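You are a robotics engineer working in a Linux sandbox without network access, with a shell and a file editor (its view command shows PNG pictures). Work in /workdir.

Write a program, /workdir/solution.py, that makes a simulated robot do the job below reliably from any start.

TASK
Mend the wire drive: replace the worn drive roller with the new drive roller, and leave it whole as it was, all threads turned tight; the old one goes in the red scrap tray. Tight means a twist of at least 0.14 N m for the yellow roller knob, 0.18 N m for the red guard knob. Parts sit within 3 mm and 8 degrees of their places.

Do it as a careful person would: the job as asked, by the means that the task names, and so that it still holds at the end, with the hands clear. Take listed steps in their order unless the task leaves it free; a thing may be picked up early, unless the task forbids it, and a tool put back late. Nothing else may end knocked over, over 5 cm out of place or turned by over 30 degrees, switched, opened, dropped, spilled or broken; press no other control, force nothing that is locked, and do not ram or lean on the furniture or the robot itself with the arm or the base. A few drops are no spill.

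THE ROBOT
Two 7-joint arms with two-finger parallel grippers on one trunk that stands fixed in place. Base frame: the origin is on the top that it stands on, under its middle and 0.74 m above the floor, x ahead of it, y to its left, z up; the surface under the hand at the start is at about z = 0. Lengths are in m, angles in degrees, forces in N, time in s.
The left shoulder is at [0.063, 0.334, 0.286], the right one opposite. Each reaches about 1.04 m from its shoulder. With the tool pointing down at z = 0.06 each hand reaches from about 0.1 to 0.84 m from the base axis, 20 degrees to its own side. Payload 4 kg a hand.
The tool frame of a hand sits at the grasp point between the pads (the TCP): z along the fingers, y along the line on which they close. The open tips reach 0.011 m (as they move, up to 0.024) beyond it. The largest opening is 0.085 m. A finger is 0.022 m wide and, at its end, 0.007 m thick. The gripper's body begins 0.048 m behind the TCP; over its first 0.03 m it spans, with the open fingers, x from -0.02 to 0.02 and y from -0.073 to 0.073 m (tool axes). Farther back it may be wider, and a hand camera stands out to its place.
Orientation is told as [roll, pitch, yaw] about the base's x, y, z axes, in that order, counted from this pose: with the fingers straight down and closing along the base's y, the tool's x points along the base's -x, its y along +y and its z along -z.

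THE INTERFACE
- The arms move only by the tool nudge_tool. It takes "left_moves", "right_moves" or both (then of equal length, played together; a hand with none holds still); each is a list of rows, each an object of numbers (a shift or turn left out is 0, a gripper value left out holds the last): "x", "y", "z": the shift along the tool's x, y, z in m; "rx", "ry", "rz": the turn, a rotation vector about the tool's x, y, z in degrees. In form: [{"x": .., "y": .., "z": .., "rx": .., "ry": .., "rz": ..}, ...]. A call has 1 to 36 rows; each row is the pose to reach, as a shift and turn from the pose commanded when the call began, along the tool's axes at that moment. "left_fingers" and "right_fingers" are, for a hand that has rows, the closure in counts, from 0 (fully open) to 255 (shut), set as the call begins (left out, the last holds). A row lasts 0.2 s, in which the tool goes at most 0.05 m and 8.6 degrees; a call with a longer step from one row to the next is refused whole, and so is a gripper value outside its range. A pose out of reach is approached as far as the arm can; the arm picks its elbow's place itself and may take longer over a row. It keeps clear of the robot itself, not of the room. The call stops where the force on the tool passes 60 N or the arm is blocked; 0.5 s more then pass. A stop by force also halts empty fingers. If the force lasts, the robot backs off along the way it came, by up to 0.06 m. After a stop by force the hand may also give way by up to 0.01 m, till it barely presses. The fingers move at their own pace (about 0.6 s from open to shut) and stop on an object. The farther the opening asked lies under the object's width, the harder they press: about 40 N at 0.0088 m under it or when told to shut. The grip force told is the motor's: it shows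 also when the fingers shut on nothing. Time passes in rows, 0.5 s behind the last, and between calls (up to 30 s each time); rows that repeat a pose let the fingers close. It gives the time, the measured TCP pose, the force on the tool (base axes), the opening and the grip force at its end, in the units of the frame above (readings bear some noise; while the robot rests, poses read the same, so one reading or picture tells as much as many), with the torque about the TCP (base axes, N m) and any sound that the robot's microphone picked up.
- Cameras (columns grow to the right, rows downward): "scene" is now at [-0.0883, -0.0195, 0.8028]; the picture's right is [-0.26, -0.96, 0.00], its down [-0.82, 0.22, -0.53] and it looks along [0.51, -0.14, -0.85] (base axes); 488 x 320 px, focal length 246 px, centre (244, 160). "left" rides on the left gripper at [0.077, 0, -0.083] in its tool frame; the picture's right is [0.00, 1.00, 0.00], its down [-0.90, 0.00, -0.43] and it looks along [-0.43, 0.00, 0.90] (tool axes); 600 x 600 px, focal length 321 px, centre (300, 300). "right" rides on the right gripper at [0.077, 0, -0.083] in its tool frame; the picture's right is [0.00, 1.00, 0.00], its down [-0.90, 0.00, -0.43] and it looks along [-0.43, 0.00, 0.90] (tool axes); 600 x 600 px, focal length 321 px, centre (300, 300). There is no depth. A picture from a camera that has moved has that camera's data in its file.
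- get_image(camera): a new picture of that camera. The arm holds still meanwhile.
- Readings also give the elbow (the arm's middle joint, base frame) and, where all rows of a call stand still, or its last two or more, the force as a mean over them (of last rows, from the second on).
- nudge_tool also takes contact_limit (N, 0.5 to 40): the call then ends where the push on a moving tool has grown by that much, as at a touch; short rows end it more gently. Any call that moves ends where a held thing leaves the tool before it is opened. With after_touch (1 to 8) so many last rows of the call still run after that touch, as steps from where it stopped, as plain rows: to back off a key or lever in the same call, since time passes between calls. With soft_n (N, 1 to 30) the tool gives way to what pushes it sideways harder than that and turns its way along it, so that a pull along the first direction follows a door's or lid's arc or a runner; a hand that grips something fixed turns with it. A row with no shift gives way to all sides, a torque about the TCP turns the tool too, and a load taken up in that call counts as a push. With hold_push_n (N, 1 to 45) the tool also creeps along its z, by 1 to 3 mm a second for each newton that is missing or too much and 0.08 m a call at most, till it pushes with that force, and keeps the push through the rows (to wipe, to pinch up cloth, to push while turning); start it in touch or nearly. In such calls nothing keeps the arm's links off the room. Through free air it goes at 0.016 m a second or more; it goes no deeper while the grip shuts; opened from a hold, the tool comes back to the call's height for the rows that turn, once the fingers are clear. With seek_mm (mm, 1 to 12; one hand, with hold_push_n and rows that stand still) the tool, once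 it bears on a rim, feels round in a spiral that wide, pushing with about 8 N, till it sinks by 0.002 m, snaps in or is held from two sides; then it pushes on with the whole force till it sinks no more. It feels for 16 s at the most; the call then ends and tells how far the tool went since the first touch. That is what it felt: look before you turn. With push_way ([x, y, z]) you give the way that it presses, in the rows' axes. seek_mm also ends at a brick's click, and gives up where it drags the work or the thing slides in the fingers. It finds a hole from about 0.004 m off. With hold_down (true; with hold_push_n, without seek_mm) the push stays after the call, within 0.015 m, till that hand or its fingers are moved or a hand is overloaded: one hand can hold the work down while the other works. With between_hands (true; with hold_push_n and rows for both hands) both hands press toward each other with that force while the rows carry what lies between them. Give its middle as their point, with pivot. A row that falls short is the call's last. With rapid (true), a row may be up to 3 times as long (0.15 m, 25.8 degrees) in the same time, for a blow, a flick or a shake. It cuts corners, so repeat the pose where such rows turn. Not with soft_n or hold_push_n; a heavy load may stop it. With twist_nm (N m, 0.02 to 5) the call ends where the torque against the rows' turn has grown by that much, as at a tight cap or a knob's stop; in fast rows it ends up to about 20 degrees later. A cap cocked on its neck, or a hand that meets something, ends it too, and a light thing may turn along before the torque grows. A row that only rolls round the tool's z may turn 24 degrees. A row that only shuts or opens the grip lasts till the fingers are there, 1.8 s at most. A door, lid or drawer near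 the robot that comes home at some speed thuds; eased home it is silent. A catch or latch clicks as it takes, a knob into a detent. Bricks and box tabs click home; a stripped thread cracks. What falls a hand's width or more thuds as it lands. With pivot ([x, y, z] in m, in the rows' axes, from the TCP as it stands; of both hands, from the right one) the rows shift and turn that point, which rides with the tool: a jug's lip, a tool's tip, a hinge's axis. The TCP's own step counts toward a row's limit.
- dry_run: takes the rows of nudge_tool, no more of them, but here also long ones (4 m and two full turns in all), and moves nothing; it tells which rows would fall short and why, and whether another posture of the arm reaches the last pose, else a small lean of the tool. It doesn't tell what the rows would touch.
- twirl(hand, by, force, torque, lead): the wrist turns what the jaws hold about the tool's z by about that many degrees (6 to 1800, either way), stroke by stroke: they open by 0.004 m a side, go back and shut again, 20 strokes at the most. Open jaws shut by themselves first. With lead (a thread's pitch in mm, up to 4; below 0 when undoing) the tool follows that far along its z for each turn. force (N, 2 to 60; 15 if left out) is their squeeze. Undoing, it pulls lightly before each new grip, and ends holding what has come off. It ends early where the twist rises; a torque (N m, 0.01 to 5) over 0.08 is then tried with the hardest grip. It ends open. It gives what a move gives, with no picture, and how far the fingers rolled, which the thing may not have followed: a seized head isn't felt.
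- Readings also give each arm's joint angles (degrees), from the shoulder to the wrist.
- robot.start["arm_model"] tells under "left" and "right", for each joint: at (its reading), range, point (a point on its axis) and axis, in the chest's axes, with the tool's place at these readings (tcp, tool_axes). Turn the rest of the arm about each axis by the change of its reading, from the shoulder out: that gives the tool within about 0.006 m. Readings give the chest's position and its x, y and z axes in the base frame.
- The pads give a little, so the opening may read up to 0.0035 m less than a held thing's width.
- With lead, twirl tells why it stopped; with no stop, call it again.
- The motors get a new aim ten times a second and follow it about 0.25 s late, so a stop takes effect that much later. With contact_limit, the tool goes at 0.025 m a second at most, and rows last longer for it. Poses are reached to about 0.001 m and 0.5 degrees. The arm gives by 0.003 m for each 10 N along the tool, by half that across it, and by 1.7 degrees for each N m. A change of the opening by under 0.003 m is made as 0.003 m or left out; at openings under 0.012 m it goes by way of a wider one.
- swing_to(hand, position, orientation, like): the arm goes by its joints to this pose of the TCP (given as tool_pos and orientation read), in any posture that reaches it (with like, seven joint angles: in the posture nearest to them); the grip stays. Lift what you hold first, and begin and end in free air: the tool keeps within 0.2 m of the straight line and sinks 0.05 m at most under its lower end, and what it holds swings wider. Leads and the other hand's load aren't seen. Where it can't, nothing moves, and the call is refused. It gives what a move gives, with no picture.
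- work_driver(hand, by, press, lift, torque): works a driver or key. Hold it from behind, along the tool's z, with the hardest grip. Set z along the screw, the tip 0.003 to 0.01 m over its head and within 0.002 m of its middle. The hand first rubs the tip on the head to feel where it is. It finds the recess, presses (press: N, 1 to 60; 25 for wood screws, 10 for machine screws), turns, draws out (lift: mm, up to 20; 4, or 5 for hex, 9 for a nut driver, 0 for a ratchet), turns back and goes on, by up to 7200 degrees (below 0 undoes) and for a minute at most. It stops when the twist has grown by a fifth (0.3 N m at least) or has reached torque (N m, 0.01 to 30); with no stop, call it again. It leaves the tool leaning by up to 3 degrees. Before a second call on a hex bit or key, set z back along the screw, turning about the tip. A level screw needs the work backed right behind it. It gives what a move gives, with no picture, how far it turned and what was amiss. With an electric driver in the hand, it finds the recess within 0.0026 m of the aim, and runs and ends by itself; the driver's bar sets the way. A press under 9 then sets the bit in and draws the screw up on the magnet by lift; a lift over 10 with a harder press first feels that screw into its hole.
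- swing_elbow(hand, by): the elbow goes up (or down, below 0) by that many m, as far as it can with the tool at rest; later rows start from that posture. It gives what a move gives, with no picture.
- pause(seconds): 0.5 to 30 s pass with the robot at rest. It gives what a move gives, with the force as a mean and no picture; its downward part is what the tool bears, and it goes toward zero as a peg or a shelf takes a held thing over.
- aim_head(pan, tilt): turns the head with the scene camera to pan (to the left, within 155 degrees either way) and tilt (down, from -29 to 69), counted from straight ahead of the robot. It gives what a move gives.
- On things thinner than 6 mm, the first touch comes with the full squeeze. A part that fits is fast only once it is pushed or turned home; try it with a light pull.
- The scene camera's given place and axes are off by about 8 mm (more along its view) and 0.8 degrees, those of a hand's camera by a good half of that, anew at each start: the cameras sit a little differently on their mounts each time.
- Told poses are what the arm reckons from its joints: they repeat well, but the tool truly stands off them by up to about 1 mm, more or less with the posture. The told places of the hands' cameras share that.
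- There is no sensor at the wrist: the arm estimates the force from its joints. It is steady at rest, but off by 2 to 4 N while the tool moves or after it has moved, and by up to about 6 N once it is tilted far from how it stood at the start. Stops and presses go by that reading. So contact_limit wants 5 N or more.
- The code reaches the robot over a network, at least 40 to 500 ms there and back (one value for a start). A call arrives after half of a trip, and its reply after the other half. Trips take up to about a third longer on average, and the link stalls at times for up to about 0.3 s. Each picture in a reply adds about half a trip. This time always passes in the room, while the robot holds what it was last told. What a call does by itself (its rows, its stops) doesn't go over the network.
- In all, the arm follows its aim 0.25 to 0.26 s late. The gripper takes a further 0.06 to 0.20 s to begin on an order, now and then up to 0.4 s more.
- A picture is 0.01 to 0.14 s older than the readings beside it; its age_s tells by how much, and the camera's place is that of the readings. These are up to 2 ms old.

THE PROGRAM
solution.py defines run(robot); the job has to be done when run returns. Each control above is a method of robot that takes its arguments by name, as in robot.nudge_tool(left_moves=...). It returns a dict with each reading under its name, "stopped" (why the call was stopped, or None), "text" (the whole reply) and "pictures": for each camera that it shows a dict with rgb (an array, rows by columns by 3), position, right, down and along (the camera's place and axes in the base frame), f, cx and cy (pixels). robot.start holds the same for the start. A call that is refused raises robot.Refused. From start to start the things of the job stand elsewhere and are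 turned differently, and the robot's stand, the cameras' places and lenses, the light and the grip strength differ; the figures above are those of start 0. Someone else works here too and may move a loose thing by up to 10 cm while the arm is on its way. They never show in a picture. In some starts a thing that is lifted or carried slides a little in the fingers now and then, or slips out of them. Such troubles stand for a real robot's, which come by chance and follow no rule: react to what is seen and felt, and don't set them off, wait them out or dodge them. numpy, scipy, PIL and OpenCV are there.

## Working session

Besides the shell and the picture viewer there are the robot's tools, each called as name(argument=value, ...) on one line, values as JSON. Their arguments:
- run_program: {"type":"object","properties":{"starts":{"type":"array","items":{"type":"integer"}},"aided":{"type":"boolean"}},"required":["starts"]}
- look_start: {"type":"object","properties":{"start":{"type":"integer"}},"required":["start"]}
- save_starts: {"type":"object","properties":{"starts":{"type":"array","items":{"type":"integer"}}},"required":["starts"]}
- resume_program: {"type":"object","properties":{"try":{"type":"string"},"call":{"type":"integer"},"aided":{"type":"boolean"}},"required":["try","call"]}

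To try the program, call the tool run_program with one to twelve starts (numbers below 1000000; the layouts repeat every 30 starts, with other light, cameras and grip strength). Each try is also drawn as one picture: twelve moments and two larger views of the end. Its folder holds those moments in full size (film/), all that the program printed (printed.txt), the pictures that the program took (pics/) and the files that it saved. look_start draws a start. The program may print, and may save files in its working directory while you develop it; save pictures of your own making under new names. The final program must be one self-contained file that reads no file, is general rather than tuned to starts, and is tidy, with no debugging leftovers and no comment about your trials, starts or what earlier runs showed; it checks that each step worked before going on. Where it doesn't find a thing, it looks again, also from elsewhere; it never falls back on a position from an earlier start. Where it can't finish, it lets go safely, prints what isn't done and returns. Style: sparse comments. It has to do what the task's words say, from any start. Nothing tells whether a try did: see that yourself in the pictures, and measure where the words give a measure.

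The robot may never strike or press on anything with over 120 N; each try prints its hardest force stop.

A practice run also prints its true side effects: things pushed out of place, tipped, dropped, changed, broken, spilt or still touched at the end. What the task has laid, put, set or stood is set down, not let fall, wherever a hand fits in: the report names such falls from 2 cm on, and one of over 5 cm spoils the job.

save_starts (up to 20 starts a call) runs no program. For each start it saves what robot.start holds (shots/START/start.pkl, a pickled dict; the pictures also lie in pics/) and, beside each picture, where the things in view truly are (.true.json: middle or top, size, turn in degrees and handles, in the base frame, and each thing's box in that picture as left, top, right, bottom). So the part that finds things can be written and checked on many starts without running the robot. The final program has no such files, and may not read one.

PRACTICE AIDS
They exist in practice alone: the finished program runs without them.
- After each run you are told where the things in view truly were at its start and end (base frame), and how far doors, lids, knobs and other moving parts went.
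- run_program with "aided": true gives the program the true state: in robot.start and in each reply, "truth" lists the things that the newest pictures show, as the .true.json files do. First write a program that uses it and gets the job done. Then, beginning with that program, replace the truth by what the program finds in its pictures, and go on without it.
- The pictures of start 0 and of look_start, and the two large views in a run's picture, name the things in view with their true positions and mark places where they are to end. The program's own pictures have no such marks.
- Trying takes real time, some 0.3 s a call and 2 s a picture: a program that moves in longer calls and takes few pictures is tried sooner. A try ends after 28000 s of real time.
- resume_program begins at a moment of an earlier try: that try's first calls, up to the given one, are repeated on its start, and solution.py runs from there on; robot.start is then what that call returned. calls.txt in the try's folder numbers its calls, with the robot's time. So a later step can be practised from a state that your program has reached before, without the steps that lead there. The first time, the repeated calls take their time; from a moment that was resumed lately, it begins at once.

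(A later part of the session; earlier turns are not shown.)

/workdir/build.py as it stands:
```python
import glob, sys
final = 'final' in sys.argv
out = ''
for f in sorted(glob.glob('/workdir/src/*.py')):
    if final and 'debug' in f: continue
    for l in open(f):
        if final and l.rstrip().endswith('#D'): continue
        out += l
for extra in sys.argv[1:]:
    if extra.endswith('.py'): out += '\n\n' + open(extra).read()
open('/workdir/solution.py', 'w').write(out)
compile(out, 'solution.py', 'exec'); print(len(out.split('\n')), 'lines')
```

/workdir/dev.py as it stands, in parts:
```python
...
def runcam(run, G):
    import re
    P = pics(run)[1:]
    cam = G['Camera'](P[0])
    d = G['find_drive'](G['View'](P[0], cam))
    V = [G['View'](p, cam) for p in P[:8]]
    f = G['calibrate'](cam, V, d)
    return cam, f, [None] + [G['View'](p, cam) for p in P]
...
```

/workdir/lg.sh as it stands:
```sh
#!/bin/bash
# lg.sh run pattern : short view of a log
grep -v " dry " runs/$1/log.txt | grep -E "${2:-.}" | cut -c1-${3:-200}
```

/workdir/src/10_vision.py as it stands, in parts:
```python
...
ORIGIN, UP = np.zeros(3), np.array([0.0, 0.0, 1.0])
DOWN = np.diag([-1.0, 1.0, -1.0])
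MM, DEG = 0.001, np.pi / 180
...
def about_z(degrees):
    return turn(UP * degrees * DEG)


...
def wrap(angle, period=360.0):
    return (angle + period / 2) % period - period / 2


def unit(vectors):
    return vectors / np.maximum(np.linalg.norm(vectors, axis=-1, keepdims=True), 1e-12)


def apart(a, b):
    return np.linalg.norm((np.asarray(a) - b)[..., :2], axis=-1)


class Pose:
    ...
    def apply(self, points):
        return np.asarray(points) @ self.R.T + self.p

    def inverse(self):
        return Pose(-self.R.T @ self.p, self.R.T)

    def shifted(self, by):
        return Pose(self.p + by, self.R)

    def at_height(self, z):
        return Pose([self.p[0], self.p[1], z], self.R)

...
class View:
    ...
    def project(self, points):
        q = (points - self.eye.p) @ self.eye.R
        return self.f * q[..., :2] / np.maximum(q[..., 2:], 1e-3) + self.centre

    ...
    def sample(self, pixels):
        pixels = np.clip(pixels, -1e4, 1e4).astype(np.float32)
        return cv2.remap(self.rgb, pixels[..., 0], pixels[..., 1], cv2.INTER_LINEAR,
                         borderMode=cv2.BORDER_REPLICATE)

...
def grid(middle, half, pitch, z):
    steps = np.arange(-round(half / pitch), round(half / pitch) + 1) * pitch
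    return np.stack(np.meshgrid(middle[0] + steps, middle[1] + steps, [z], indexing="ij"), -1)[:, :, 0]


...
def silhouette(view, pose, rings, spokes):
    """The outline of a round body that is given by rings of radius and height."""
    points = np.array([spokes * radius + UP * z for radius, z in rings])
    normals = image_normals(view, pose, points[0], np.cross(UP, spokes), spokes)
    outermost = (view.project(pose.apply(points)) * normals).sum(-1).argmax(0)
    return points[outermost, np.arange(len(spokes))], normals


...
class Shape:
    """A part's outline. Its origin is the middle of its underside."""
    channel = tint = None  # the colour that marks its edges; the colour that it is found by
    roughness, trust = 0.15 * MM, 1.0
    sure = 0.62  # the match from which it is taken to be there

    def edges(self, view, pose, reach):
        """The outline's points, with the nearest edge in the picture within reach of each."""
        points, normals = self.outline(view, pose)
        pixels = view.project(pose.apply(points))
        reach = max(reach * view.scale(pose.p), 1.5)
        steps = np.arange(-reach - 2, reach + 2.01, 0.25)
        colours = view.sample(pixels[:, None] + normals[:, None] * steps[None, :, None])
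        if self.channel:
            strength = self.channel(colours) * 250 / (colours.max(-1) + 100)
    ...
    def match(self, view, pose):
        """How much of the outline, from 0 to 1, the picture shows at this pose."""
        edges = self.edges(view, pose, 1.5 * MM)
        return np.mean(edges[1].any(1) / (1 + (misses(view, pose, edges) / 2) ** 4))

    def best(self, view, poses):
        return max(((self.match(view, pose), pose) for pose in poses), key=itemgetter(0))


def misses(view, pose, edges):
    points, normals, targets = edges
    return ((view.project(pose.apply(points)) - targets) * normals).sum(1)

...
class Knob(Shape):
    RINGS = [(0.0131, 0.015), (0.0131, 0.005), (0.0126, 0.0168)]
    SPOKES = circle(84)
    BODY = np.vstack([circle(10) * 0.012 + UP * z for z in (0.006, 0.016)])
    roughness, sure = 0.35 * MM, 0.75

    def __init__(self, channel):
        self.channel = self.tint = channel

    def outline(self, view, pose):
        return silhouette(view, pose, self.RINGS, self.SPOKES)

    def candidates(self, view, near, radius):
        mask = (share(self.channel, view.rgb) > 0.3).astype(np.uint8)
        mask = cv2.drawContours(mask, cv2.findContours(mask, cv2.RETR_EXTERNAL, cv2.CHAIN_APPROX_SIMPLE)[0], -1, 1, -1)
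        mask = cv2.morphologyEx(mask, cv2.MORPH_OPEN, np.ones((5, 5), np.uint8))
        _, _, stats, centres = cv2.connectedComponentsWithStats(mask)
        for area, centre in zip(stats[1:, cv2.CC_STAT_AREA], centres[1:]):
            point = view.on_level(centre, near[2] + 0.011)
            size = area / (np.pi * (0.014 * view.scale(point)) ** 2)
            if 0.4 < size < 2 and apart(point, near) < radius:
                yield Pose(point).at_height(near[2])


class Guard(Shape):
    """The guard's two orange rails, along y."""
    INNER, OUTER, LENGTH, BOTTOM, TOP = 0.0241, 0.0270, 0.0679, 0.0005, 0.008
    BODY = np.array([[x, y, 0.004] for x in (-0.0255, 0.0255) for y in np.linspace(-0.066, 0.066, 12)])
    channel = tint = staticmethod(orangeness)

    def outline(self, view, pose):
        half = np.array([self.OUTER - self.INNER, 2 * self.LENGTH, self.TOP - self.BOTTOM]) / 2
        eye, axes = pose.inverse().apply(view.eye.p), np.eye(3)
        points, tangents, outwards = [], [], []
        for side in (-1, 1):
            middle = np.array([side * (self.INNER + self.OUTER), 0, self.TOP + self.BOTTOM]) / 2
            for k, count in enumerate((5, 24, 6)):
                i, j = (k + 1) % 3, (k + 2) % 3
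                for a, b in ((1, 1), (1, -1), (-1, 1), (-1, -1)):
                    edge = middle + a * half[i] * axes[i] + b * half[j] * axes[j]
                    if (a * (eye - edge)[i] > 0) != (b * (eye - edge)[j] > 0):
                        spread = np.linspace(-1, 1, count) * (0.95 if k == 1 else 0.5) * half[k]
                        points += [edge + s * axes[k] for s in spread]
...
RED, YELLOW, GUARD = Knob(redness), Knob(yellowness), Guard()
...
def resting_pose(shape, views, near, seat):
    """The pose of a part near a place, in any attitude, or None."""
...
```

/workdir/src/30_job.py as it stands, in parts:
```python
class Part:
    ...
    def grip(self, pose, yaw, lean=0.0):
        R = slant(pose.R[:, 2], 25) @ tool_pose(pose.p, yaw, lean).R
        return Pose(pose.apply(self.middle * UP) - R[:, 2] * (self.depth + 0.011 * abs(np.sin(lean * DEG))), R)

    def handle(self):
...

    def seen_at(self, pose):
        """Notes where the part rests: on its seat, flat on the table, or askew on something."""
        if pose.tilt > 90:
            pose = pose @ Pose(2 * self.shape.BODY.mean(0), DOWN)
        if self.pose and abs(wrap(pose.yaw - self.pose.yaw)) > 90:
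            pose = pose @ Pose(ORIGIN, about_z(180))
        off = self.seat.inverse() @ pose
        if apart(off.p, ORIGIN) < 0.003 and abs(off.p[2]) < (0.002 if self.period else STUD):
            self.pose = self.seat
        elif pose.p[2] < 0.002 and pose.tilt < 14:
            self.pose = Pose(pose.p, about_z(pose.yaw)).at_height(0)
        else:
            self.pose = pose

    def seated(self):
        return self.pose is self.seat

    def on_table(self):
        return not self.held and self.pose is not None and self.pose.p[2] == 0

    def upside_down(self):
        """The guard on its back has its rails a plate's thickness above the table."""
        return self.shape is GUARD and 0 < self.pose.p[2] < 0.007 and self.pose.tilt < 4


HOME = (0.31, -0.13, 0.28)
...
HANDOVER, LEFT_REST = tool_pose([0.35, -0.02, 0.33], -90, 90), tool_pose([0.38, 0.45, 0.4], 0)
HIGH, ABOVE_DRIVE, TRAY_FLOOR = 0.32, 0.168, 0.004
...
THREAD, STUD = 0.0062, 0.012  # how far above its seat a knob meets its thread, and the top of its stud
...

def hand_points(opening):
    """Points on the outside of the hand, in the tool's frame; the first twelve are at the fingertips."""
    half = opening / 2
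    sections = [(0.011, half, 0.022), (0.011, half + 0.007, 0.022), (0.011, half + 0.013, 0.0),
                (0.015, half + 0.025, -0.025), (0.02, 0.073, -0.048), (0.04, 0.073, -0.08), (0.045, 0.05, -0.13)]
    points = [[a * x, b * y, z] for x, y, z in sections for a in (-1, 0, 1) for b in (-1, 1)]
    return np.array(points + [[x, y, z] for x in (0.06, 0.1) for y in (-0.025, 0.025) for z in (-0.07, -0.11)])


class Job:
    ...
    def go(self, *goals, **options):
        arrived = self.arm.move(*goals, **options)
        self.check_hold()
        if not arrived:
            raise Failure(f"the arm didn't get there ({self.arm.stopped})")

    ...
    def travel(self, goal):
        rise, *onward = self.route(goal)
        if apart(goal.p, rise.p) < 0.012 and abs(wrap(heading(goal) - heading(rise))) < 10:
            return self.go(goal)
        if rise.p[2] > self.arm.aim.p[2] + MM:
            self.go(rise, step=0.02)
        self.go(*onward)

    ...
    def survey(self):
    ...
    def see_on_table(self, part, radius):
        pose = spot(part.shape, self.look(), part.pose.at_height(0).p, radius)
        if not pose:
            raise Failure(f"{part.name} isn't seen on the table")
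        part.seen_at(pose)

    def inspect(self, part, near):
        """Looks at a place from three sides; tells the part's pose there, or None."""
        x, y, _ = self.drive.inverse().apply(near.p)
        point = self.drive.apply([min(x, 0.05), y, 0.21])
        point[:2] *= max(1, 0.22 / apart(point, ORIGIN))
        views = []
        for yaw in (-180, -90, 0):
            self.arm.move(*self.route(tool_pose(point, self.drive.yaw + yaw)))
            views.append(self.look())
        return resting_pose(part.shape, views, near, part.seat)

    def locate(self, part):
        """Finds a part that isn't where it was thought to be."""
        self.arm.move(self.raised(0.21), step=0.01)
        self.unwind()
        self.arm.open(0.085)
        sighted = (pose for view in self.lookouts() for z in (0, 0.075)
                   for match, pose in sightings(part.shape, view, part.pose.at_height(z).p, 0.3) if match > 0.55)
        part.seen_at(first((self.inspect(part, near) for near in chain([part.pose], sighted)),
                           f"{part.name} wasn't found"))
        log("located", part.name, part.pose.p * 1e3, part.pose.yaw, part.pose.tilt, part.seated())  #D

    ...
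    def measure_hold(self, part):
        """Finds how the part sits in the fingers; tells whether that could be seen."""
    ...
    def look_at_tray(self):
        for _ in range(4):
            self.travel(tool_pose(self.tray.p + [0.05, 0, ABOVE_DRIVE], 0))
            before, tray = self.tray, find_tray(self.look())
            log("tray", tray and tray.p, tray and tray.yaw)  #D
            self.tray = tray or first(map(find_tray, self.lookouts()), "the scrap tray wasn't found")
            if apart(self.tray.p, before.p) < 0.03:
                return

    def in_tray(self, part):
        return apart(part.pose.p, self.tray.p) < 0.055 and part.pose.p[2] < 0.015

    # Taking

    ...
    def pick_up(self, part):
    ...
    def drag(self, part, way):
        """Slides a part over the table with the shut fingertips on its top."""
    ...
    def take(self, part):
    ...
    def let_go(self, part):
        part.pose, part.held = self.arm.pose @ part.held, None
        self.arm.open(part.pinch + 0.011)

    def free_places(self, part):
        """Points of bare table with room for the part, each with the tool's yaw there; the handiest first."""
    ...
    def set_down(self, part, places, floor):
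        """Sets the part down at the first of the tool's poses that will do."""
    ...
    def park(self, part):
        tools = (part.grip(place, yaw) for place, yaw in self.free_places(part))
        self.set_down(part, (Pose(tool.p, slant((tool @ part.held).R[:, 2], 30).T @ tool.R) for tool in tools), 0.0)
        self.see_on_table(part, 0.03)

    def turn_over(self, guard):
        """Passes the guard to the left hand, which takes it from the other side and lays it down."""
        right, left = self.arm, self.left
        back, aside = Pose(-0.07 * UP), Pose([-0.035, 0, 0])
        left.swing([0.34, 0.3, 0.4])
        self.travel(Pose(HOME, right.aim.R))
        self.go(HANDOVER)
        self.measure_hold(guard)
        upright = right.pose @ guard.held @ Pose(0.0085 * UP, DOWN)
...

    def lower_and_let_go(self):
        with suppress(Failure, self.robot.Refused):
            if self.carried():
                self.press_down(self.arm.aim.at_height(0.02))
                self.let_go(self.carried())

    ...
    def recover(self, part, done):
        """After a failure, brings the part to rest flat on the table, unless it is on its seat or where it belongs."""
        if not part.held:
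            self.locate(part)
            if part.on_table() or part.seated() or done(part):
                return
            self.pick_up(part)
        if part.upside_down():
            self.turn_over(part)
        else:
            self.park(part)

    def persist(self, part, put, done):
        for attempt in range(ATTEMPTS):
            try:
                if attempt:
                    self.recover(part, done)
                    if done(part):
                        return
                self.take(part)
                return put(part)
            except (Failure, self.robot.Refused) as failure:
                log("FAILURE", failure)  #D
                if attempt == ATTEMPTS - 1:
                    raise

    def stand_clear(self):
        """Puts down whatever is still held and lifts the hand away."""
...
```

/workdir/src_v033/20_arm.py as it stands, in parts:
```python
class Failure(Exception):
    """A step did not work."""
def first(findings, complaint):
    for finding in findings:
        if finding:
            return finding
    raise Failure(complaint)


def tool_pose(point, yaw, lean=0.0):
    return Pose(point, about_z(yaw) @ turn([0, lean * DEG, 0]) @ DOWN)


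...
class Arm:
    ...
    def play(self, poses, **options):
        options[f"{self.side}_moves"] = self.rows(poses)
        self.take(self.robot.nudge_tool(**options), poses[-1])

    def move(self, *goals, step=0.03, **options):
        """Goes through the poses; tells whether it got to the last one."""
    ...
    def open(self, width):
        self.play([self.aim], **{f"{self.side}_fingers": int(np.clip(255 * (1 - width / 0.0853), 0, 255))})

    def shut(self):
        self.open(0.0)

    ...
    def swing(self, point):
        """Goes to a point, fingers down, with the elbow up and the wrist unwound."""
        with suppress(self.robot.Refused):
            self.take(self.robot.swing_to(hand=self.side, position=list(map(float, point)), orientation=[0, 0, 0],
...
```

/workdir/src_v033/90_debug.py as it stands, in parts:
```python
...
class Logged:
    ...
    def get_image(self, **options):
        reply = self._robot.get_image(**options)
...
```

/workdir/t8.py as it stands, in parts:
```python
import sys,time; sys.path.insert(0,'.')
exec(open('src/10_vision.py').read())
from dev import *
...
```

View /workdir/view/k.png

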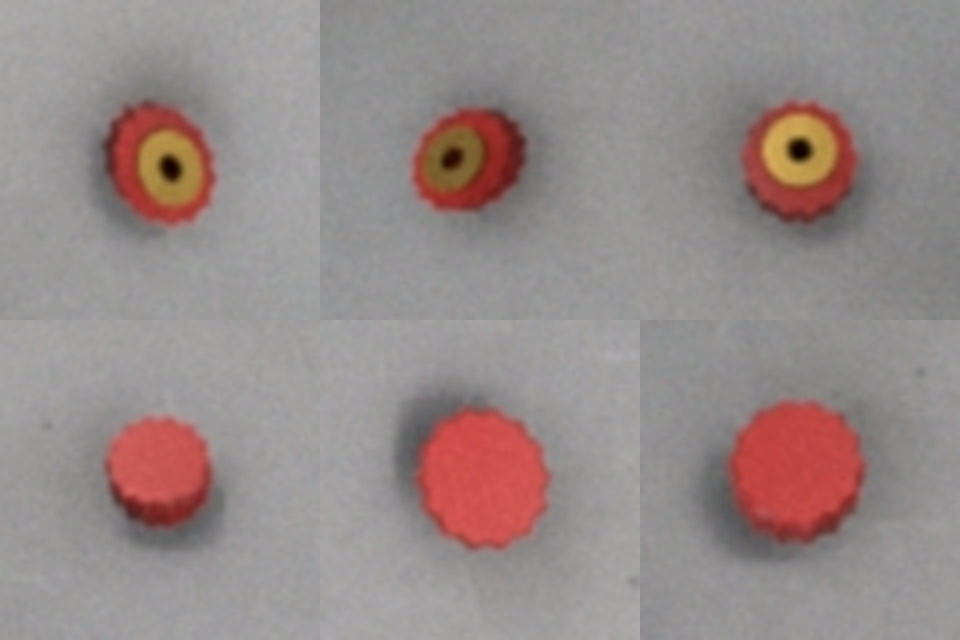

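```bash
cd /workdir && python - <<'EOF'
import re
s=open('src/30_job.py').read()
def rep(a,b,n=1):
    global s
    assert s.count(a)==n,(s.count(a),a)
    s=s.replace(a,b)
rep('''        return Pose(pose.apply(self.middle * UP) - R[:, 2] * (self.depth + 0.011 * abs(np.sin(lean * DEG))), R)
''','''        pads = np.maximum(pose.apply(self.middle * UP), [-np.inf, -np.inf, self.middle])
        return Pose(pads - R[:, 2] * (self.depth + 0.011 * abs(np.sin(lean * DEG))), R)
''')
rep('''            pose = pose @ Pose(2 * self.shape.BODY.mean(0), DOWN)
''','''            pose = self.shape.flipped(pose)
''')
rep("        elif pose.p[2] < 0.002 and pose.tilt < 14:","        elif -0.0025 < pose.p[2] < 0.002 and pose.tilt < 14:")
rep('''        """The guard on its back has its rails a plate's thickness above the table."""
        return self.shape is GUARD and 0 < self.pose.p[2] < 0.007 and self.pose.tilt < 4
''','''        """On its back, the guard has its rails higher by its plate, and a knob lies lower by its hub."""
        if self.shape is GUARD:
            return 0 < self.pose.p[2] < 0.007 and self.pose.tilt < 4
        return self.pose.p[2] < 0 and not self.period
''')
rep('''        part.seen_at(first((self.inspect(part, near) for near in chain([part.pose], sighted)),
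                           f"{part.name} wasn't found"))
''','''        part.seen_at(first((self.inspect(part, near) for near in distinct(chain([part.pose], sighted))),
                           f"{part.name} wasn't found"))
''')
rep('''def hand_points(opening):''','''def distinct(poses):
    places = []
    for pose in poses:
        if all(apart(pose.p, place) > 0.04 for place in places):
            places.append(pose.p)
            yield pose


def hand_points(opening):''')
a=s.index("    def turn_over(self, guard):"); b=s.index("    def lower_and_let_go")
s=s[:a]+'''    def turn_over(self, part):
        """Passes a part to the left hand, which takes it from the other side and lays it down."""
        right, left, back = self.arm, self.left, Pose(-0.07 * UP)
        # The hands hold the guard side by side, and a knob crosswise.
        aside, roll, yaws = (-0.035, 0, (-90, 90)) if part is self.guard else (0, 90, range(0, 360, 3))

        def grip(pose, yaw):
            return pose @ part.grip(Pose(ORIGIN), yaw) @ Pose([aside, 0, 0])

        left.swing([0.34, 0.3, 0.4])
        self.travel(Pose(HOME, right.aim.R))
        self.go(HANDOVER @ Pose(ORIGIN, about_z(roll)))
        self.measure_hold(part)
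        upright = part.shape.flipped(right.pose @ part.held)
        tool = max((grip(upright, yaw) for yaw in yaws), key=lambda tool: tool.R[2, 0])
        try:
            if left.move(tool @ back) and left.move(tool, step=3 * MM, contact_limit=10):
                left.shut()
            if abs(left["width"] - part.width) > 0.004:
                raise Failure(f"the left hand didn't get {part.name}")
            self.let_go(part)
            right.move(right.aim @ back, tool_pose([0.33, -0.31, HIGH], 0))
            self.arm, part.held = left, left.pose.inverse() @ upright
            self.go(tool_pose([0.3, 0.05, HIGH], 45))
            left.swing([0.3, 0.05, HIGH])
            self.set_down(part, (grip(place, wrap(yaw - 45, 180) + 45) for place, yaw in self.free_places(part)), 0.0)
        finally:
            if self.arm is left:
                self.lower_and_let_go()
            self.arm = right
            left.open(0.085)
            left.move(left.aim @ back, (left.aim @ back).at_height(HIGH), LEFT_REST)

'''+s[b:]
a=s.index("        if not part.held:\n            self.locate(part)"); b=s.index("    def persist")
s=s[:a]+'''        for _ in range(4):
            if part.held and part.upside_down():
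                self.turn_over(part)
            elif part.held:
                self.park(part)
            self.locate(part)
            if part.on_table() or part.seated() or done(part):
                return
            self.pick_up(part)
        raise Failure(f"{part.name} doesn't lie flat")

'''+s[b:]
open('src/30_job.py','w').write(s)
s=open('src/10_vision.py').read()
rep('''    def best(self, view, poses):
        return max(((self.match(view, pose), pose) for pose in poses), key=itemgetter(0))
''','''    def best(self, view, poses):
        return max(((self.match(view, pose), pose) for pose in poses), key=itemgetter(0))

    def flipped(self, pose):
        """The pose that has the same outline with the other face up."""
        return pose @ Pose(2 * self.BODY.mean(0), DOWN)
''')
open('src/10_vision.py','w').write(s)
EOF
cat > x_flip.py <<'EOF'
_log = log
def log(*items):
    if items[0] in ("FAILURE", "located"):
        items = (items[0].lower() + ":",) + items[1:]
    _log(*items)

def run(robot):
    robot = Logged(robot); job = Job(robot); job.survey()
    red, yellow, guard, worn, new = job.parts
    def truth(name):
        t = [t for t in robot.get_image(camera="right").get("truth", []) if name in t["name"]]
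        return t and (np.array(t[0]["centre"]) * 1e3, t[0]["tilt"])
    for part, name in ((red, "red guard"), (guard, "cle"), (yellow, "yellow")):
        try:
            def flip(part):
                log("T flip")
                job.turn_over(part)
            job.persist(part, flip, lambda p: p.upside_down())
            job.locate(part)
            log("T flipped", part.pose.p * 1e3, part.upside_down(), truth(name))
            job.recover(part, Part.seated)
            log("T back", part.pose.p * 1e3, part.upside_down(), truth(name))
        except Failure as f:
            log("T fail", f)
    job.stand_clear()
EOF
python build.py x_flip.py
```

```text
1319 lines
```

run_program(starts=[149,16], aided=true)

```text
start 149: the program ran to its end; ended at 1131 s after 322 calls; force stops 0; side effects: none; picture: runs/037_start149/film.png
truly, at the start (base frame, m): new drive roller middle [0.254, -0.092, 0.006], turned 121.0 degrees; clear roller guard middle [0.375, -0.115, 0.108], turned -90.0 degrees; yellow roller knob middle [0.375, -0.115, 0.097], turned -90.0 degrees; red guard knob middle [0.375, -0.06, 0.122], turned -90.0 degrees; worn drive roller middle [0.375, -0.115, 0.082], turned -90.0 degrees; red scrap tray top [0.35, -0.34, 0.004], turned -90.0 degrees; red scrap tray middle [0.35, -0.34, 0.015], turned -90.0 degrees; drive leaflet middle [0.579, -0.096, 0.133], turned -83.0 degrees; mains rocker middle [0.445, 0.205, 0.017], turned -110.0 degrees
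truly, at the end (base frame, m): new drive roller middle [0.254, -0.092, 0.006], turned 121.0 degrees; clear roller guard middle [0.201, 0.081, 0.006], turned -90.0 degrees; yellow roller knob middle [0.393, 0.082, 0.009], turned 105.0 degrees; red guard knob middle [0.31, 0.033, 0.009], turned 106.0 degrees; worn drive roller middle [0.375, -0.115, 0.082], turned -90.0 degrees; red scrap tray top [0.35, -0.34, 0.004], turned -90.0 degrees; mains rocker middle [0.445, 0.205, 0.017], turned -110.0 degrees; blue pointer knob middle [0.367, 0.205, 0.011], turned -130.0 degrees; red cable socket middle [0.29, 0.205, 0.017], turned -90.0 degrees; drive leaflet middle [0.579, -0.096, 0.133], turned -83.0 degrees; green lamp lens middle [0.375, 0.28, 0.019], turned -90.0 degrees; yellow lamp lens middle [0.42, 0.28, 0.019], turned -90.0 degrees; panel fuse middle [0.33, 0.28, 0.023], turned 180.0 degrees; panel leaflet middle [0.629, 0.465, 0.133], turned -90.0 degrees

start 16: the program ran to its end; ended at 1231 s after 382 calls; force stops 0; side effects: none; picture: runs/037_start16/film.png
truly, at the start (base frame, m): new drive roller middle [0.188, -0.032, 0.006], turned -53.0 degrees; clear roller guard middle [0.275, -0.165, 0.108], turned -90.0 degrees; yellow roller knob middle [0.275, -0.165, 0.097], turned -90.0 degrees; red guard knob middle [0.275, -0.11, 0.122], turned -90.0 degrees; worn drive roller middle [0.275, -0.165, 0.082], turned -90.0 degrees; red scrap tray top [0.25, -0.39, 0.004], turned -90.0 degrees; drive leaflet middle [0.476, -0.167, 0.133], turned -95.0 degrees; red scrap tray middle [0.25, -0.39, 0.015], turned -90.0 degrees; mains rocker middle [0.345, 0.155, 0.017], turned -110.0 degrees; blue pointer knob middle [0.267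, 0.155, 0.011], turned -130.0 degrees
truly, at the end (base frame, m): new drive roller middle [0.188, -0.032, 0.006], turned -53.0 degrees; clear roller guard middle [0.153, -0.183, 0.006], turned -90.0 degrees; yellow roller knob middle [0.215, 0.058, 0.009], turned 137.0 degrees; red guard knob middle [0.298, 0.047, 0.009], turned 92.0 degrees; worn drive roller middle [0.275, -0.165, 0.082], turned -90.0 degrees; red scrap tray top [0.25, -0.39, 0.004], turned -90.0 degrees; red cable socket middle [0.19, 0.155, 0.017], turned -90.0 degrees; blue pointer knob middle [0.267, 0.155, 0.011], turned -130.0 degrees; mains rocker middle [0.345, 0.155, 0.017], turned -110.0 degrees; panel fuse middle [0.23, 0.23, 0.023], turned 180.0 degrees; green lamp lens middle [0.275, 0.23, 0.019], turned -90.0 degrees; yellow lamp lens middle [0.32, 0.23, 0.019], turned -90.0 degrees; panel leaflet middle [0.529, 0.415, 0.133], turned -90.0 degrees; drive leaflet middle [0.476, -0.167, 0.133], turned -95.0 degrees
```

```bash
cd /workdir && for s in 149 16; do ./lg.sh 037_start$s " T |failure|located|FAIL" 170; echo; done
```

```text
  295.1 T flip
  311.3 failure: the arm didn't get there (None)
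  343.2 located: the red knob [347.64  34.47   0.  ] -178.227 0.000 False
  363.4 T flip
  452.2 located: the red knob [311.13  34.84   0.  ] 86.532 0.000 False
  452.2 T flipped [311.13  34.84   0.  ] False ([310.  33.   9.] 180)
  476.5 located: the red knob [310.77  34.85   0.  ] 101.754 0.000 False
  476.5 T back [310.77  34.85   0.  ] False ([310.  33.   9.] 180)
  492.4 T flip
  573.8 located: the guard [201.9   80.48   4.76] 179.911 0.592 False
  573.8 T flipped [201.9   80.48   4.76] True ()
  601.1 located: the guard [201.93  80.47   4.62] 179.898 0.566 False
  705.9 located: the guard [201.4   81.59   0.  ] 0.035 0.000 False
  705.9 T back [201.4   81.59   0.  ] False ([201.  81.   6.] 0)
  950.0 T flip
  964.2 failure: the arm didn't get there (None)
  995.8 located: the yellow knob [407.31  47.11   0.  ] 175.985 0.000 False
 1016.1 T flip
 1107.5 located: the yellow knob [392.8   83.97   0.  ] 176.155 0.000 False
 1107.5 T flipped [392.8   83.97   0.  ] False ([393.  82.   9.] 180)
 1127.5 located: the yellow knob [393.56  83.39   0.  ] -154.325 0.000 False
 1127.5 T back [393.56  83.39   0.  ] False ([393.  82.   9.] 180)

  293.0 T flip
  308.7 failure: the arm didn't get there (None)
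  340.1 located: the red knob [286.93 -13.51   0.  ] -123.930 0.000 False
  360.1 T flip
  446.8 located: the red knob [298.28  47.1    0.  ] 179.002 0.000 False
  446.8 T flipped [298.28  47.1    0.  ] False ([298.  47.   9.] 180)
  471.4 located: the red knob [298.26  47.6    0.  ] -178.955 0.000 False
  471.4 T back [298.26  47.6    0.  ] False ([298.  47.   9.] 180)
  487.4 T flip
  572.0 located: the guard [ 153.9  -181.87    4.34] -179.942 0.095 False
  572.0 T flipped [ 153.9  -181.87    4.34] True ()
  593.9 located: the guard [ 153.91 -181.83    4.76] -179.884 0.179 False
  710.5 located: the guard [ 153.58 -182.45    0.  ] 0.406 0.000 False
  710.5 T back [ 153.58 -182.45    0.  ] False ([ 153. -183.    6.] 0)
  952.2 T flip
  966.5 failure: the arm didn't get there (None)
  998.1 located: the yellow knob [274.03 -25.49   2.15] -136.921 1.552 False
 1047.6 located: the yellow knob [273.91 -25.48   2.16] -141.307 3.073 False
 1097.0 located: the yellow knob [274.06 -26.69   0.  ] -170.890 0.000 False
 1116.3 T flip
 1202.0 located: the yellow knob [214.86  58.04   0.  ] 128.804 0.000 False
 1202.0 T flipped [214.86  58.04   0.  ] False ([215.  58.   9.] 180)
 1226.9 located: the yellow knob [214.87  58.18   0.  ] 148.219 0.000 False
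 1226.9 T back [214.87  58.18   0.  ] False ([215.  58.   9.] 180)
```

```bash
cd /workdir && for s in 149 16; do ./lg.sh 037_start$s "resting" 120 | cut -c1-110; echo; done; ./lg.sh 037_start149 "." 210 | awk '$1>=295 && $1<=312' | tail -8
```

```text
  343.2 resting ((0.960 [347.64  34.47   1.24] 2 3) (0.960 [347.64  34.49   1.23] 142 3) (0.960 [347.58  34.41
  452.2 resting ((0.980 [311.13  34.84  -1.36] 87 6) (0.980 [311.1   34.86  -1.35] 106 6) (0.980 [311.07  34.9
  476.5 resting ((0.970 [310.77  34.85  -1.38] 102 3) (0.970 [310.77  34.87  -1.4 ] 2 3) (0.970 [310.77  34.77
  573.8 resting ((0.870 [201.9   80.48   4.76] 180 1) (0.870 [201.91  80.48   4.76] 180 1) (0.870 [201.91  80.
  601.1 resting ((0.870 [201.93  80.47   4.62] 0 1) (0.870 [201.93  80.46   4.63] 180 1) (0.870 [201.93  80.47
  705.9 resting ((0.800 [201.4   81.59   1.03] 0 1) (0.800 [201.41  81.58   1.04] 0 1) (0.800 [201.41  81.58  
  995.8 resting ((0.970 [407.31  47.11   1.12] -4 6) (0.970 [407.29  47.1    1.18] -154 5) (0.970 [407.31  47.
 1107.5 resting ((0.960 [392.8   83.97  -1.98] 176 4) (0.950 [393.36  83.36  -2.05] 130 1) (0.940 [393.56  83.
 1127.5 resting ((0.960 [393.56  83.39  -2.12] -154 0) (0.960 [394.39  83.24  -2.19] -14 5) (0.960 [395.41  81

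  340.1 resting ((0.950 [286.93 -13.51   1.31] -124 1) (0.950 [286.95 -13.56   1.29] -156 2) (0.950 [286.93 -1
  446.8 resting ((0.970 [298.28  47.1   -2.35] -1 1) (0.960 [298.3   47.13  -2.34] 86 0) (0.960 [298.31  47.12
  471.4 resting ((0.950 [298.26  47.6   -0.81] 1 1) (0.950 [298.27  47.61  -0.82] 1 1) (0.950 [298.26  47.6   
  572.0 resting ((0.940 [ 153.9  -181.87    4.34] 0 0) (0.940 [ 153.9  -181.88    4.34] -180 0) (0.940 [ 153.9
  593.9 resting ((0.940 [ 153.91 -181.83    4.76] 0 0) (0.940 [ 153.91 -181.83    4.76] -180 0) (0.940 [ 153.9
  710.5 resting ((0.960 [ 153.58 -182.45    0.43] 0 0) (0.960 [ 153.58 -182.45    0.43] 0 0) (0.960 [ 153.58 -
  998.1 resting ((0.990 [274.03 -25.49   2.15] -137 2) (0.980 [274.37 -25.12   2.14] -179 2) (0.980 [274.35 -2
 1047.6 resting ((0.980 [273.91 -25.48   2.16] -141 3) (0.980 [273.85 -25.34   2.22] 1 3) (0.980 [273.87 -25.3
 1097.0 resting ((0.980 [274.06 -26.69   1.57] -171 1) (0.980 [274.16 -26.53   1.61] -136 2) (0.980 [274.22 -2
 1202.0 resting ((0.990 [214.86  58.04  -1.15] 129 4) (0.980 [215.33  58.35  -1.1 ] 132 2) (0.980 [215.33  58.
 1226.9 resting ((0.970 [214.87  58.18  -0.89] 148 3) (0.970 [214.99  58.33  -0.86] 153 2) (0.960 [215.38  58.

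  295.1     r [0.375, -0.0606, 0.1677] [0.0, -0.2, 80.1] F [-0.6, 0.4, -0.7] Tz -0.04 w 0.0269 J (-4 50 -80 103 52 74 170) 
  295.1 T flip
  302.2     l [0.3398, 0.2999, 0.3999] [-0.1, 0.2, 0.3] F [-0.1, -0.5, 1.6] Tz 0.0 w 0.0851 J (33 -6 24 94 2 91 171) 
  304.5     r [0.3105, -0.132, 0.2803] [0.0, -0.2, 80.1] F [-0.6, 2.2, -0.5] Tz -0.07 w 0.0269 J (-19 49 -110 107 45 93 163) 
  309.6     r [0.3288, -0.0817, 0.3029] [-40.9, -0.2, -37.9] F [-0.1, 3.7, -0.9] Tz 0.24 w 0.0269 J (36 40 -20 65 11 117 87) 
  311.3     r [0.3282, -0.0797, 0.3044] [-41.7, -0.1, -41.2] F [-0.8, 2.1, -1.0] Tz 0.17 w 0.0269 J (47 39 4 65 2 118 96) right hand out of reach, approached as far as the arm can: row 1 (row 1: joint 6 at its 
  311.3 failure: the arm didn't get there (None)
```

```bash
cd /workdir && python - <<'EOF'
s=open('src/30_job.py').read()
def rep(a,b,n=1):
    global s
    assert s.count(a)==n,(s.count(a),a)
    s=s.replace(a,b)
a=s.index("    def seen_at(self, pose):"); b=s.index("HOME = ")
s=s[:a]+'''    def seen_at(self, pose, views=()):
        """Notes where the part rests: on its seat, flat on the table either way up, or askew on something."""
        if pose.tilt > 90:
            pose = self.shape.flipped(pose)
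        if self.pose and abs(wrap(pose.yaw - self.pose.yaw)) > 90:
            pose = pose @ Pose(ORIGIN, about_z(180))
        off, flat = self.seat.inverse() @ pose, Pose(pose.p, about_z(pose.yaw))
        if apart(off.p, ORIGIN) < 0.003 and abs(off.p[2]) < (0.002 if self.period else STUD):
            self.pose = self.seat
        elif views and self.shape.on_back(views, pose):
            self.pose = flat.at_height(self.shape.back)
        elif pose.p[2] < 0.0035 and pose.tilt < 14:
            self.pose = flat.at_height(0)
        else:
            self.pose = pose

    def seated(self):
        return self.pose is self.seat

    def on_table(self):
        return not self.held and self.pose is not None and self.pose.p[2] == 0

    def upside_down(self):
        return self.pose.p[2] == self.shape.back


'''+s[b:]
rep('''        """Looks at a place from three sides; tells the part's pose there, or None."""''','''        """Looks at a place from three sides; tells whether the part is there."""''')
rep('''        return resting_pose(part.shape, views, near, part.seat)
''','''        pose = resting_pose(part.shape, views, near, part.seat)
        if pose:
            part.seen_at(pose, views)
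        return bool(pose)
''')
rep('''        part.seen_at(first((self.inspect(part, near) for near in distinct(chain([part.pose], sighted))),
                           f"{part.name} wasn't found"))
''','''        if not any(self.inspect(part, near) for near in distinct(chain([part.pose], sighted))):
            raise Failure(f"{part.name} wasn't found")
''')
rep('''        self.go(HANDOVER @ Pose(ORIGIN, about_z(roll)))
''','''        right.swing(HOME)
        self.go(tool_pose(HOME, -90), HANDOVER, HANDOVER @ Pose(ORIGIN, about_z(roll)))
''')
open('src/30_job.py','w').write(s)
s=open('src/10_vision.py').read()
rep('''    sure = 0.62  # the match from which it is taken to be there
''','''    sure = 0.62  # the match from which it is taken to be there
    back = None  # the height of its origin when the same outline lies upside down on the table
''')
rep('''        return pose @ Pose(2 * self.BODY.mean(0), DOWN)
''','''        return pose @ Pose(2 * self.BODY.mean(0), DOWN)

    def on_back(self, views, pose):
        return False
''')
rep("    roughness, sure = 0.35 * MM, 0.75\n","    roughness, sure, back = 0.35 * MM, 0.75, -0.005\n")
rep('''        return silhouette(view, pose, self.RINGS, self.SPOKES)

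''','''        return silhouette(view, pose, self.RINGS, self.SPOKES)

    def on_back(self, views, pose):
        """Whether the dark bore of its hub faces up from the table."""
        face = grid(pose.p, 0.006, 0.5 * MM, 0.017)
        shades = [view.sample(view.project(face)).max(-1) for view in views]
        log("bore", [shade.min() / np.median(shade) for shade in shades])  #D
        return pose.p[2] < 0.0035 and np.median([shade.min() / np.median(shade) for shade in shades]) < 0.55

''')
rep('''    channel = tint = staticmethod(orangeness)

''','''    channel = tint = staticmethod(orangeness)
    back = 0.004

    def on_back(self, views, pose):
        return 0.0025 < pose.p[2] < 0.007 and pose.tilt < 4

''')
open('src/10_vision.py','w').write(s)
EOF
python build.py
cat > t18.py <<'EOF'
import dev, numpy as np, re
G={}; exec(open('solution.py').read(), G)
for run in ('runs/037_start149','runs/037_start16'):
    G['log']=lambda *a:None
    cam,f,V=dev.runcam(run,G)
    G['log']=lambda *a:print(np.round(a[1],2),end=' ')
    n=0
    for l in open(run+'/log.txt'):
        w=l.split()
        if len(w)>2 and w[1]=='pic': n=int(w[2])
        if 'located' in l and 'knob' in l:
            p=np.array([float(x) for x in re.findall(r'-?\d+\.\d*',l.split('[')[1].split(']')[0])])/1e3
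            print(w[0],w[3],G['RED'].on_back(V[n-2:n+1],G['Pose'](p)))
EOF
python t18.py
```

```text
1310 lines
[0.96 0.97 0.96] 343.2 red False
[0.17 0.17 0.29] 452.2 red True
[0.14 0.14 0.25] 476.5 red True
[0.96 0.97 0.97] 995.8 yellow False
[0.21 0.22 0.31] 1107.5 yellow True
[0.15 0.21 0.33] 1127.5 yellow True
[0.98 0.99 0.99] 340.1 red False
[0.06 0.11 0.18] 446.8 red True
[0.09 0.09 0.18] 471.4 red True
[0.99 0.99 0.99] 998.1 yellow False
[0.99 0.99 0.99] 1047.6 yellow False
[0.99 0.99 0.99] 1097.0 yellow False
[0.09 0.15 0.13] 1202.0 yellow True
[0.11 0.12 0.24] 1226.9 yellow True
```

```bash
cd /workdir && python build.py x_flip.py
```

```text
1337 lines
```

run_program(starts=[4,16], aided=true)

```text
start 4: the program ran to its end; ended at 1209 s after 362 calls; force stops 0; side effects: none; picture: runs/038_start4/film.png
truly, at the start (base frame, m): new drive roller middle [0.228, -0.032, 0.006], turned 135.0 degrees; clear roller guard middle [0.375, -0.115, 0.108], turned -90.0 degrees; yellow roller knob middle [0.375, -0.115, 0.097], turned -90.0 degrees; red guard knob middle [0.375, -0.06, 0.122], turned -90.0 degrees; worn drive roller middle [0.375, -0.115, 0.082], turned -90.0 degrees; red scrap tray top [0.35, -0.34, 0.004], turned -90.0 degrees; drive leaflet middle [0.567, -0.091, 0.133], turned -78.0 degrees; red scrap tray middle [0.35, -0.34, 0.015], turned -90.0 degrees; mains rocker middle [0.445, 0.205, 0.017], turned -110.0 degrees; blue pointer knob middle [0.367, 0.205, 0.011], turned -130.0 degrees; yellow lamp lens middle [0.42, 0.28, 0.019], turned -90.0 degrees; green lamp lens middle [0.375, 0.28, 0.019], turned -90.0 degrees; red cable socket middle [0.29, 0.205, 0.017], turned -90.0 degrees
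truly, at the end (base frame, m): new drive roller middle [0.228, -0.032, 0.006], turned 135.0 degrees; clear roller guard middle [0.191, 0.118, 0.006], turned 0.0 degrees; yellow roller knob middle [0.381, 0.083, 0.009], turned 14.0 degrees; red guard knob middle [0.31, 0.035, 0.009], turned 0.0 degrees; worn drive roller middle [0.375, -0.115, 0.082], turned -90.0 degrees; red scrap tray top [0.35, -0.34, 0.004], turned -90.0 degrees; mains rocker middle [0.445, 0.205, 0.017], turned -110.0 degrees; blue pointer knob middle [0.367, 0.205, 0.011], turned -130.0 degrees; red cable socket middle [0.29, 0.205, 0.017], turned -90.0 degrees; drive leaflet middle [0.567, -0.091, 0.133], turned -78.0 degrees; green lamp lens middle [0.375, 0.28, 0.019], turned -90.0 degrees; panel fuse middle [0.33, 0.28, 0.023], turned 180.0 degrees; yellow lamp lens middle [0.42, 0.28, 0.019], turned -90.0 degrees; panel leaflet middle [0.629, 0.465, 0.133], turned -90.0 degrees

start 16: the program ran to its end; ended at 1278 s after 367 calls; force stops 0; side effects: none; picture: runs/038_start16/film.png
truly, at the start (base frame, m): new drive roller middle [0.188, -0.032, 0.006], turned -53.0 degrees; clear roller guard middle [0.275, -0.165, 0.108], turned -90.0 degrees; yellow roller knob middle [0.275, -0.165, 0.097], turned -90.0 degrees; red guard knob middle [0.275, -0.11, 0.122], turned -90.0 degrees; worn drive roller middle [0.275, -0.165, 0.082], turned -90.0 degrees; red scrap tray top [0.25, -0.39, 0.004], turned -90.0 degrees; drive leaflet middle [0.476, -0.167, 0.133], turned -95.0 degrees; red scrap tray middle [0.25, -0.39, 0.015], turned -90.0 degrees; mains rocker middle [0.345, 0.155, 0.017], turned -110.0 degrees; blue pointer knob middle [0.267, 0.155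, 0.011], turned -130.0 degrees
truly, at the end (base frame, m): new drive roller middle [0.188, -0.032, 0.006], turned -53.0 degrees; clear roller guard middle [0.153, -0.183, 0.006], turned -90.0 degrees; yellow roller knob middle [0.215, 0.07, 0.009], turned 13.0 degrees; red guard knob middle [0.298, 0.046, 0.009], turned 42.0 degrees; worn drive roller middle [0.275, -0.165, 0.082], turned -90.0 degrees; red scrap tray top [0.25, -0.39, 0.004], turned -90.0 degrees; red cable socket middle [0.19, 0.155, 0.017], turned -90.0 degrees; blue pointer knob middle [0.267, 0.155, 0.011], turned -130.0 degrees; panel fuse middle [0.23, 0.23, 0.023], turned 180.0 degrees; mains rocker middle [0.345, 0.155, 0.017], turned -110.0 degrees; green lamp lens middle [0.275, 0.23, 0.019], turned -90.0 degrees; yellow lamp lens middle [0.32, 0.23, 0.019], turned -90.0 degrees; panel leaflet middle [0.529, 0.415, 0.133], turned -90.0 degrees; drive leaflet middle [0.476, -0.167, 0.133], turned -95.0 degrees
```

```bash
cd /workdir && for s in 4 16; do ./lg.sh 038_start$s " T |failure|located|FAIL" 150; echo; done
```

```text
  283.5 T flip
  383.3 located: the red knob [307.97  32.86  -5.  ] 129.690 0.000 False
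  383.3 T flipped [307.97  32.86  -5.  ] True ([309.  34.   9.] 180)
  401.0 located: the red knob [308.38  33.43  -5.  ] -176.955 0.000 False
  511.3 located: the red knob [309.71  34.29   0.  ] 138.292 0.000 False
  511.3 T back [309.71  34.29   0.  ] False ([310.  35.   9.] 0)
  529.1 T flip
  612.5 located: the guard [190.61 116.95   4.  ] 90.151 0.000 False
  612.5 T flipped [190.61 116.95   4.  ] True ([191. 118.   6.] 180)
  637.0 located: the guard [190.64 116.86   4.  ] 90.101 0.000 False
  735.5 located: the guard [190.62 116.01   0.  ] 89.846 0.000 False
  735.5 T back [190.62 116.01   0.  ] False ([191. 118.   6.] 0)
  973.3 T flip
 1073.6 located: the yellow knob [381.77  81.27  -5.  ] 148.035 0.000 False
 1073.6 T flipped [381.77  81.27  -5.  ] True ([382.  82.   9.] 180)
 1091.2 located: the yellow knob [381.19  81.28  -5.  ] -166.284 0.000 False
 1205.3 located: the yellow knob [380.64  81.81   0.  ] 85.654 0.000 False
 1205.3 T back [380.64  81.81   0.  ] False ([381.  83.   9.] 0)

  293.0 T flip
  399.4 located: the red knob [297.96  45.9   -5.  ] 106.518 0.000 False
  399.4 T flipped [297.96  45.9   -5.  ] True ([298.  45.   9.] 180)
  419.3 located: the red knob [297.91  45.97  -5.  ] 116.966 0.000 False
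  533.8 located: the red knob [297.94  46.4    0.  ] -146.703 0.000 False
  533.8 T back [297.94  46.4    0.  ] False ([298.  46.   9.] 0)
  554.0 T flip
  646.5 located: the guard [ 152.97 -181.57    4.  ] 179.503 0.000 False
  646.5 T flipped [ 152.97 -181.57    4.  ] True ()
  668.3 located: the guard [ 153.15 -181.55    4.  ] 179.539 0.000 False
  785.8 located: the guard [ 153.78 -182.45    0.  ] -0.407 0.000 False
  785.8 T back [ 153.78 -182.45    0.  ] False ([ 153. -183.    6.] 0)
 1027.4 T flip
 1131.9 located: the yellow knob [216.17  70.07  -5.  ] 126.961 0.000 False
 1131.9 T flipped [216.17  70.07  -5.  ] True ([216.  70.   9.] 180)
 1156.5 located: the yellow knob [215.67  69.59  -5.  ] -146.884 0.000 False
 1274.1 located: the yellow knob [215.22  69.49   0.  ] 69.943 0.000 False
 1274.1 T back [215.22  69.49   0.  ] False ([215.  70.   9.] 0)
```

```bash
cd /workdir && cat > x_drag.py <<'EOF'
_log = log
def log(*items):
    if items[0] in ("FAILURE", "located"):
        items = (items[0].lower() + ":",) + items[1:]
    _log(*items)

def run(robot):
    robot = Logged(robot); job = Job(robot); job.survey()
    red, yellow, guard, worn, new = job.parts
    def truth(name):
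        t = [t for t in robot.get_image(camera="right").get("truth", []) if name in t["name"]]
        return t and (np.array(t[0]["centre"]) * 1e3, t[0]["tilt"])
    job.persist(red, job.park, Part.on_table)
    job.persist(guard, job.park, Part.on_table)
    try:
        job.persist(new, lambda p: job.set_down(p, [p.grip(Pose(job.drive.apply([-0.045, 0.2, 0])), -90)], 0), Part.on_table)
        new.seen_at(new.pose)
    except Failure as f:
        log("T fail", f)
    for target in (job.drive.apply([-0.082, 0, 0]), np.array([0.16, -0.21, 0])):
        try:
            job.take(guard); job.set_down(guard, [guard.grip(Pose(job.drive.apply([-0.14, 0, 0])), -90)], 0.0); job.see_on_table(guard, 0.03)
            job.drag(guard, target - guard.pose.p)
            job.locate(guard)
            log("T placed", guard.pose.p, guard.pose.yaw)
            job.persist(guard, job.park, lambda p: False)
            log("T recovered", guard.pose.p)
        except Failure as f:
            log("T fail", f)
    rng = np.random.default_rng(int(job.drive.p[0] * 1e4))
    for k in range(8):
        try:
            job.take(red)
            job.travel(tool_pose(job.drive.apply([-0.05, 0.13, 0.168]), -90, rng.normal() * 5))
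            way = rng.normal(size=3) * [1, 1, 0]; way = unit(way) * 0.02
            job.go(job.arm.aim.shifted(-2 * way))
            job.arm.play([job.arm.aim.shifted(way * i) for i in (1, 2, 3, 4)], right_fingers=160)
            red.pose, red.held = job.arm.pose @ red.held, None
            log("T drop")
            for _ in range(3):
                try:
                    job.recover(red, Part.on_table); break
                except Failure as f:
                    log("T retry", f)
            else: break
            log("T rest", red.pose.p * 1e3, truth("red guard"))
        except Failure as f:
            log("T fail", f); break
    job.stand_clear()
EOF
python build.py x_drag.py
```

```text
1361 lines
```

run_program(starts=[149,3], aided=true)

```text
start 149: the program ran to its end; ended at 860 s after 332 calls; force stops 0; side effects: none; picture: runs/039_start149/film.png
truly, at the start (base frame, m): new drive roller middle [0.254, -0.092, 0.006], turned 121.0 degrees; clear roller guard middle [0.375, -0.115, 0.108], turned -90.0 degrees; yellow roller knob middle [0.375, -0.115, 0.097], turned -90.0 degrees; red guard knob middle [0.375, -0.06, 0.122], turned -90.0 degrees; worn drive roller middle [0.375, -0.115, 0.082], turned -90.0 degrees; red scrap tray top [0.35, -0.34, 0.004], turned -90.0 degrees; red scrap tray middle [0.35, -0.34, 0.015], turned -90.0 degrees; drive leaflet middle [0.579, -0.096, 0.133], turned -83.0 degrees; mains rocker middle [0.445, 0.205, 0.017], turned -110.0 degrees
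truly, at the end (base frame, m): new drive roller middle [0.329, 0.085, 0.006], turned 0.0 degrees; clear roller guard middle [0.226, -0.047, 0.006], turned -86.0 degrees; yellow roller knob middle [0.375, -0.115, 0.097], turned -90.0 degrees; red guard knob middle [0.246, -0.012, 0.021], turned -170.0 degrees; worn drive roller middle [0.375, -0.115, 0.082], turned -90.0 degrees; red scrap tray top [0.35, -0.34, 0.004], turned -90.0 degrees; red cable socket middle [0.29, 0.205, 0.017], turned -90.0 degrees; blue pointer knob middle [0.367, 0.205, 0.011], turned -130.0 degrees; drive leaflet middle [0.579, -0.096, 0.133], turned -83.0 degrees; mains rocker middle [0.445, 0.205, 0.017], turned -110.0 degrees; panel fuse middle [0.33, 0.28, 0.023], turned 180.0 degrees; green lamp lens middle [0.375, 0.28, 0.019], turned -90.0 degrees; yellow lamp lens middle [0.42, 0.28, 0.019], turned -90.0 degrees; panel leaflet middle [0.629, 0.465, 0.133], turned -90.0 degrees; red scrap tray middle [0.35, -0.34, 0.015], turned -90.0 degrees

start 3: the program ran to its end; ended at 599 s after 278 calls; force stops 0; side effects: none; picture: runs/039_start3/film.png
truly, at the start (base frame, m): new drive roller middle [0.237, -0.081, 0.006], turned 19.0 degrees; clear roller guard middle [0.325, -0.165, 0.108], turned -90.0 degrees; yellow roller knob middle [0.325, -0.165, 0.097], turned -90.0 degrees; red guard knob middle [0.325, -0.11, 0.122], turned -90.0 degrees; worn drive roller middle [0.325, -0.165, 0.082], turned -90.0 degrees; red scrap tray top [0.3, -0.39, 0.004], turned -90.0 degrees; drive leaflet middle [0.533, -0.179, 0.133], turned -101.0 degrees; red scrap tray middle [0.3, -0.39, 0.015], turned -90.0 degrees; mains rocker middle [0.395, 0.155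, 0.017], turned -110.0 degrees; blue pointer knob middle [0.317, 0.155, 0.011], turned -130.0 degrees
truly, at the end (base frame, m): new drive roller middle [0.28, 0.046, 0.006], turned -104.0 degrees; clear roller guard middle [0.105, 0.177, 0.006], turned -90.0 degrees; yellow roller knob middle [0.325, -0.165, 0.097], turned -90.0 degrees; red guard knob middle [0.309, -0.015, 0.009], turned -1.0 degrees; worn drive roller middle [0.325, -0.165, 0.082], turned -90.0 degrees; red scrap tray top [0.3, -0.39, 0.004], turned -90.0 degrees; red cable socket middle [0.24, 0.155, 0.017], turned -90.0 degrees; panel fuse middle [0.28, 0.23, 0.023], turned 180.0 degrees; blue pointer knob middle [0.317, 0.155, 0.011], turned -130.0 degrees; green lamp lens middle [0.325, 0.23, 0.019], turned -90.0 degrees; panel leaflet middle [0.579, 0.415, 0.133], turned -90.0 degrees; yellow lamp lens middle [0.37, 0.23, 0.019], turned -90.0 degrees; mains rocker middle [0.395, 0.155, 0.017], turned -110.0 degrees
```

```bash
cd /workdir && for s in 149 3; do ./lg.sh 039_start$s " T |failure|located|FAIL| drag " 130; echo; done
```

```text
  415.0 drag the guard [56.69  0.67  0.  ] 0.281 0.000
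  461.0 located: the guard [ 291.34 -114.08    0.  ] 1.603 0.000 False
  461.0 T placed [ 0.2913 -0.1141  0.    ] 1.603
  465.7 drag the guard [-27.78  41.57   0.  ] 0.281 0.000
  480.2 failure: the guard couldn't be picked up
  501.3 located: the guard [264.37 -71.72   0.  ] 2.065 0.000 False
  527.2 failure: the guard slipped out of the fingers
  545.7 located: the guard [266.23 -71.17   0.  ] 1.479 0.000 False
  583.0 T recovered [0.2139 0.0451 0.    ]
  609.3 T fail the guard slipped out of the fingers
  638.6 T drop
  654.9 located: the red knob [357.76   5.95  -5.  ] -145.946 0.000 False
  797.2 located: the red knob [274.93  -0.31   0.  ] -48.893 0.000 False
  797.2 T rest [274.93  -0.31   0.  ] ([274.  -2.   9.] 0)
  857.1 T fail the red knob slipped out of the fingers

  382.5 T fail there is no place for the guard
  396.4 T fail there is no place for the guard
  467.2 drag the red knob [-9.75 49.04  0.  ] -44.930 0.000
  482.6 T fail the red knob couldn't be picked up
```

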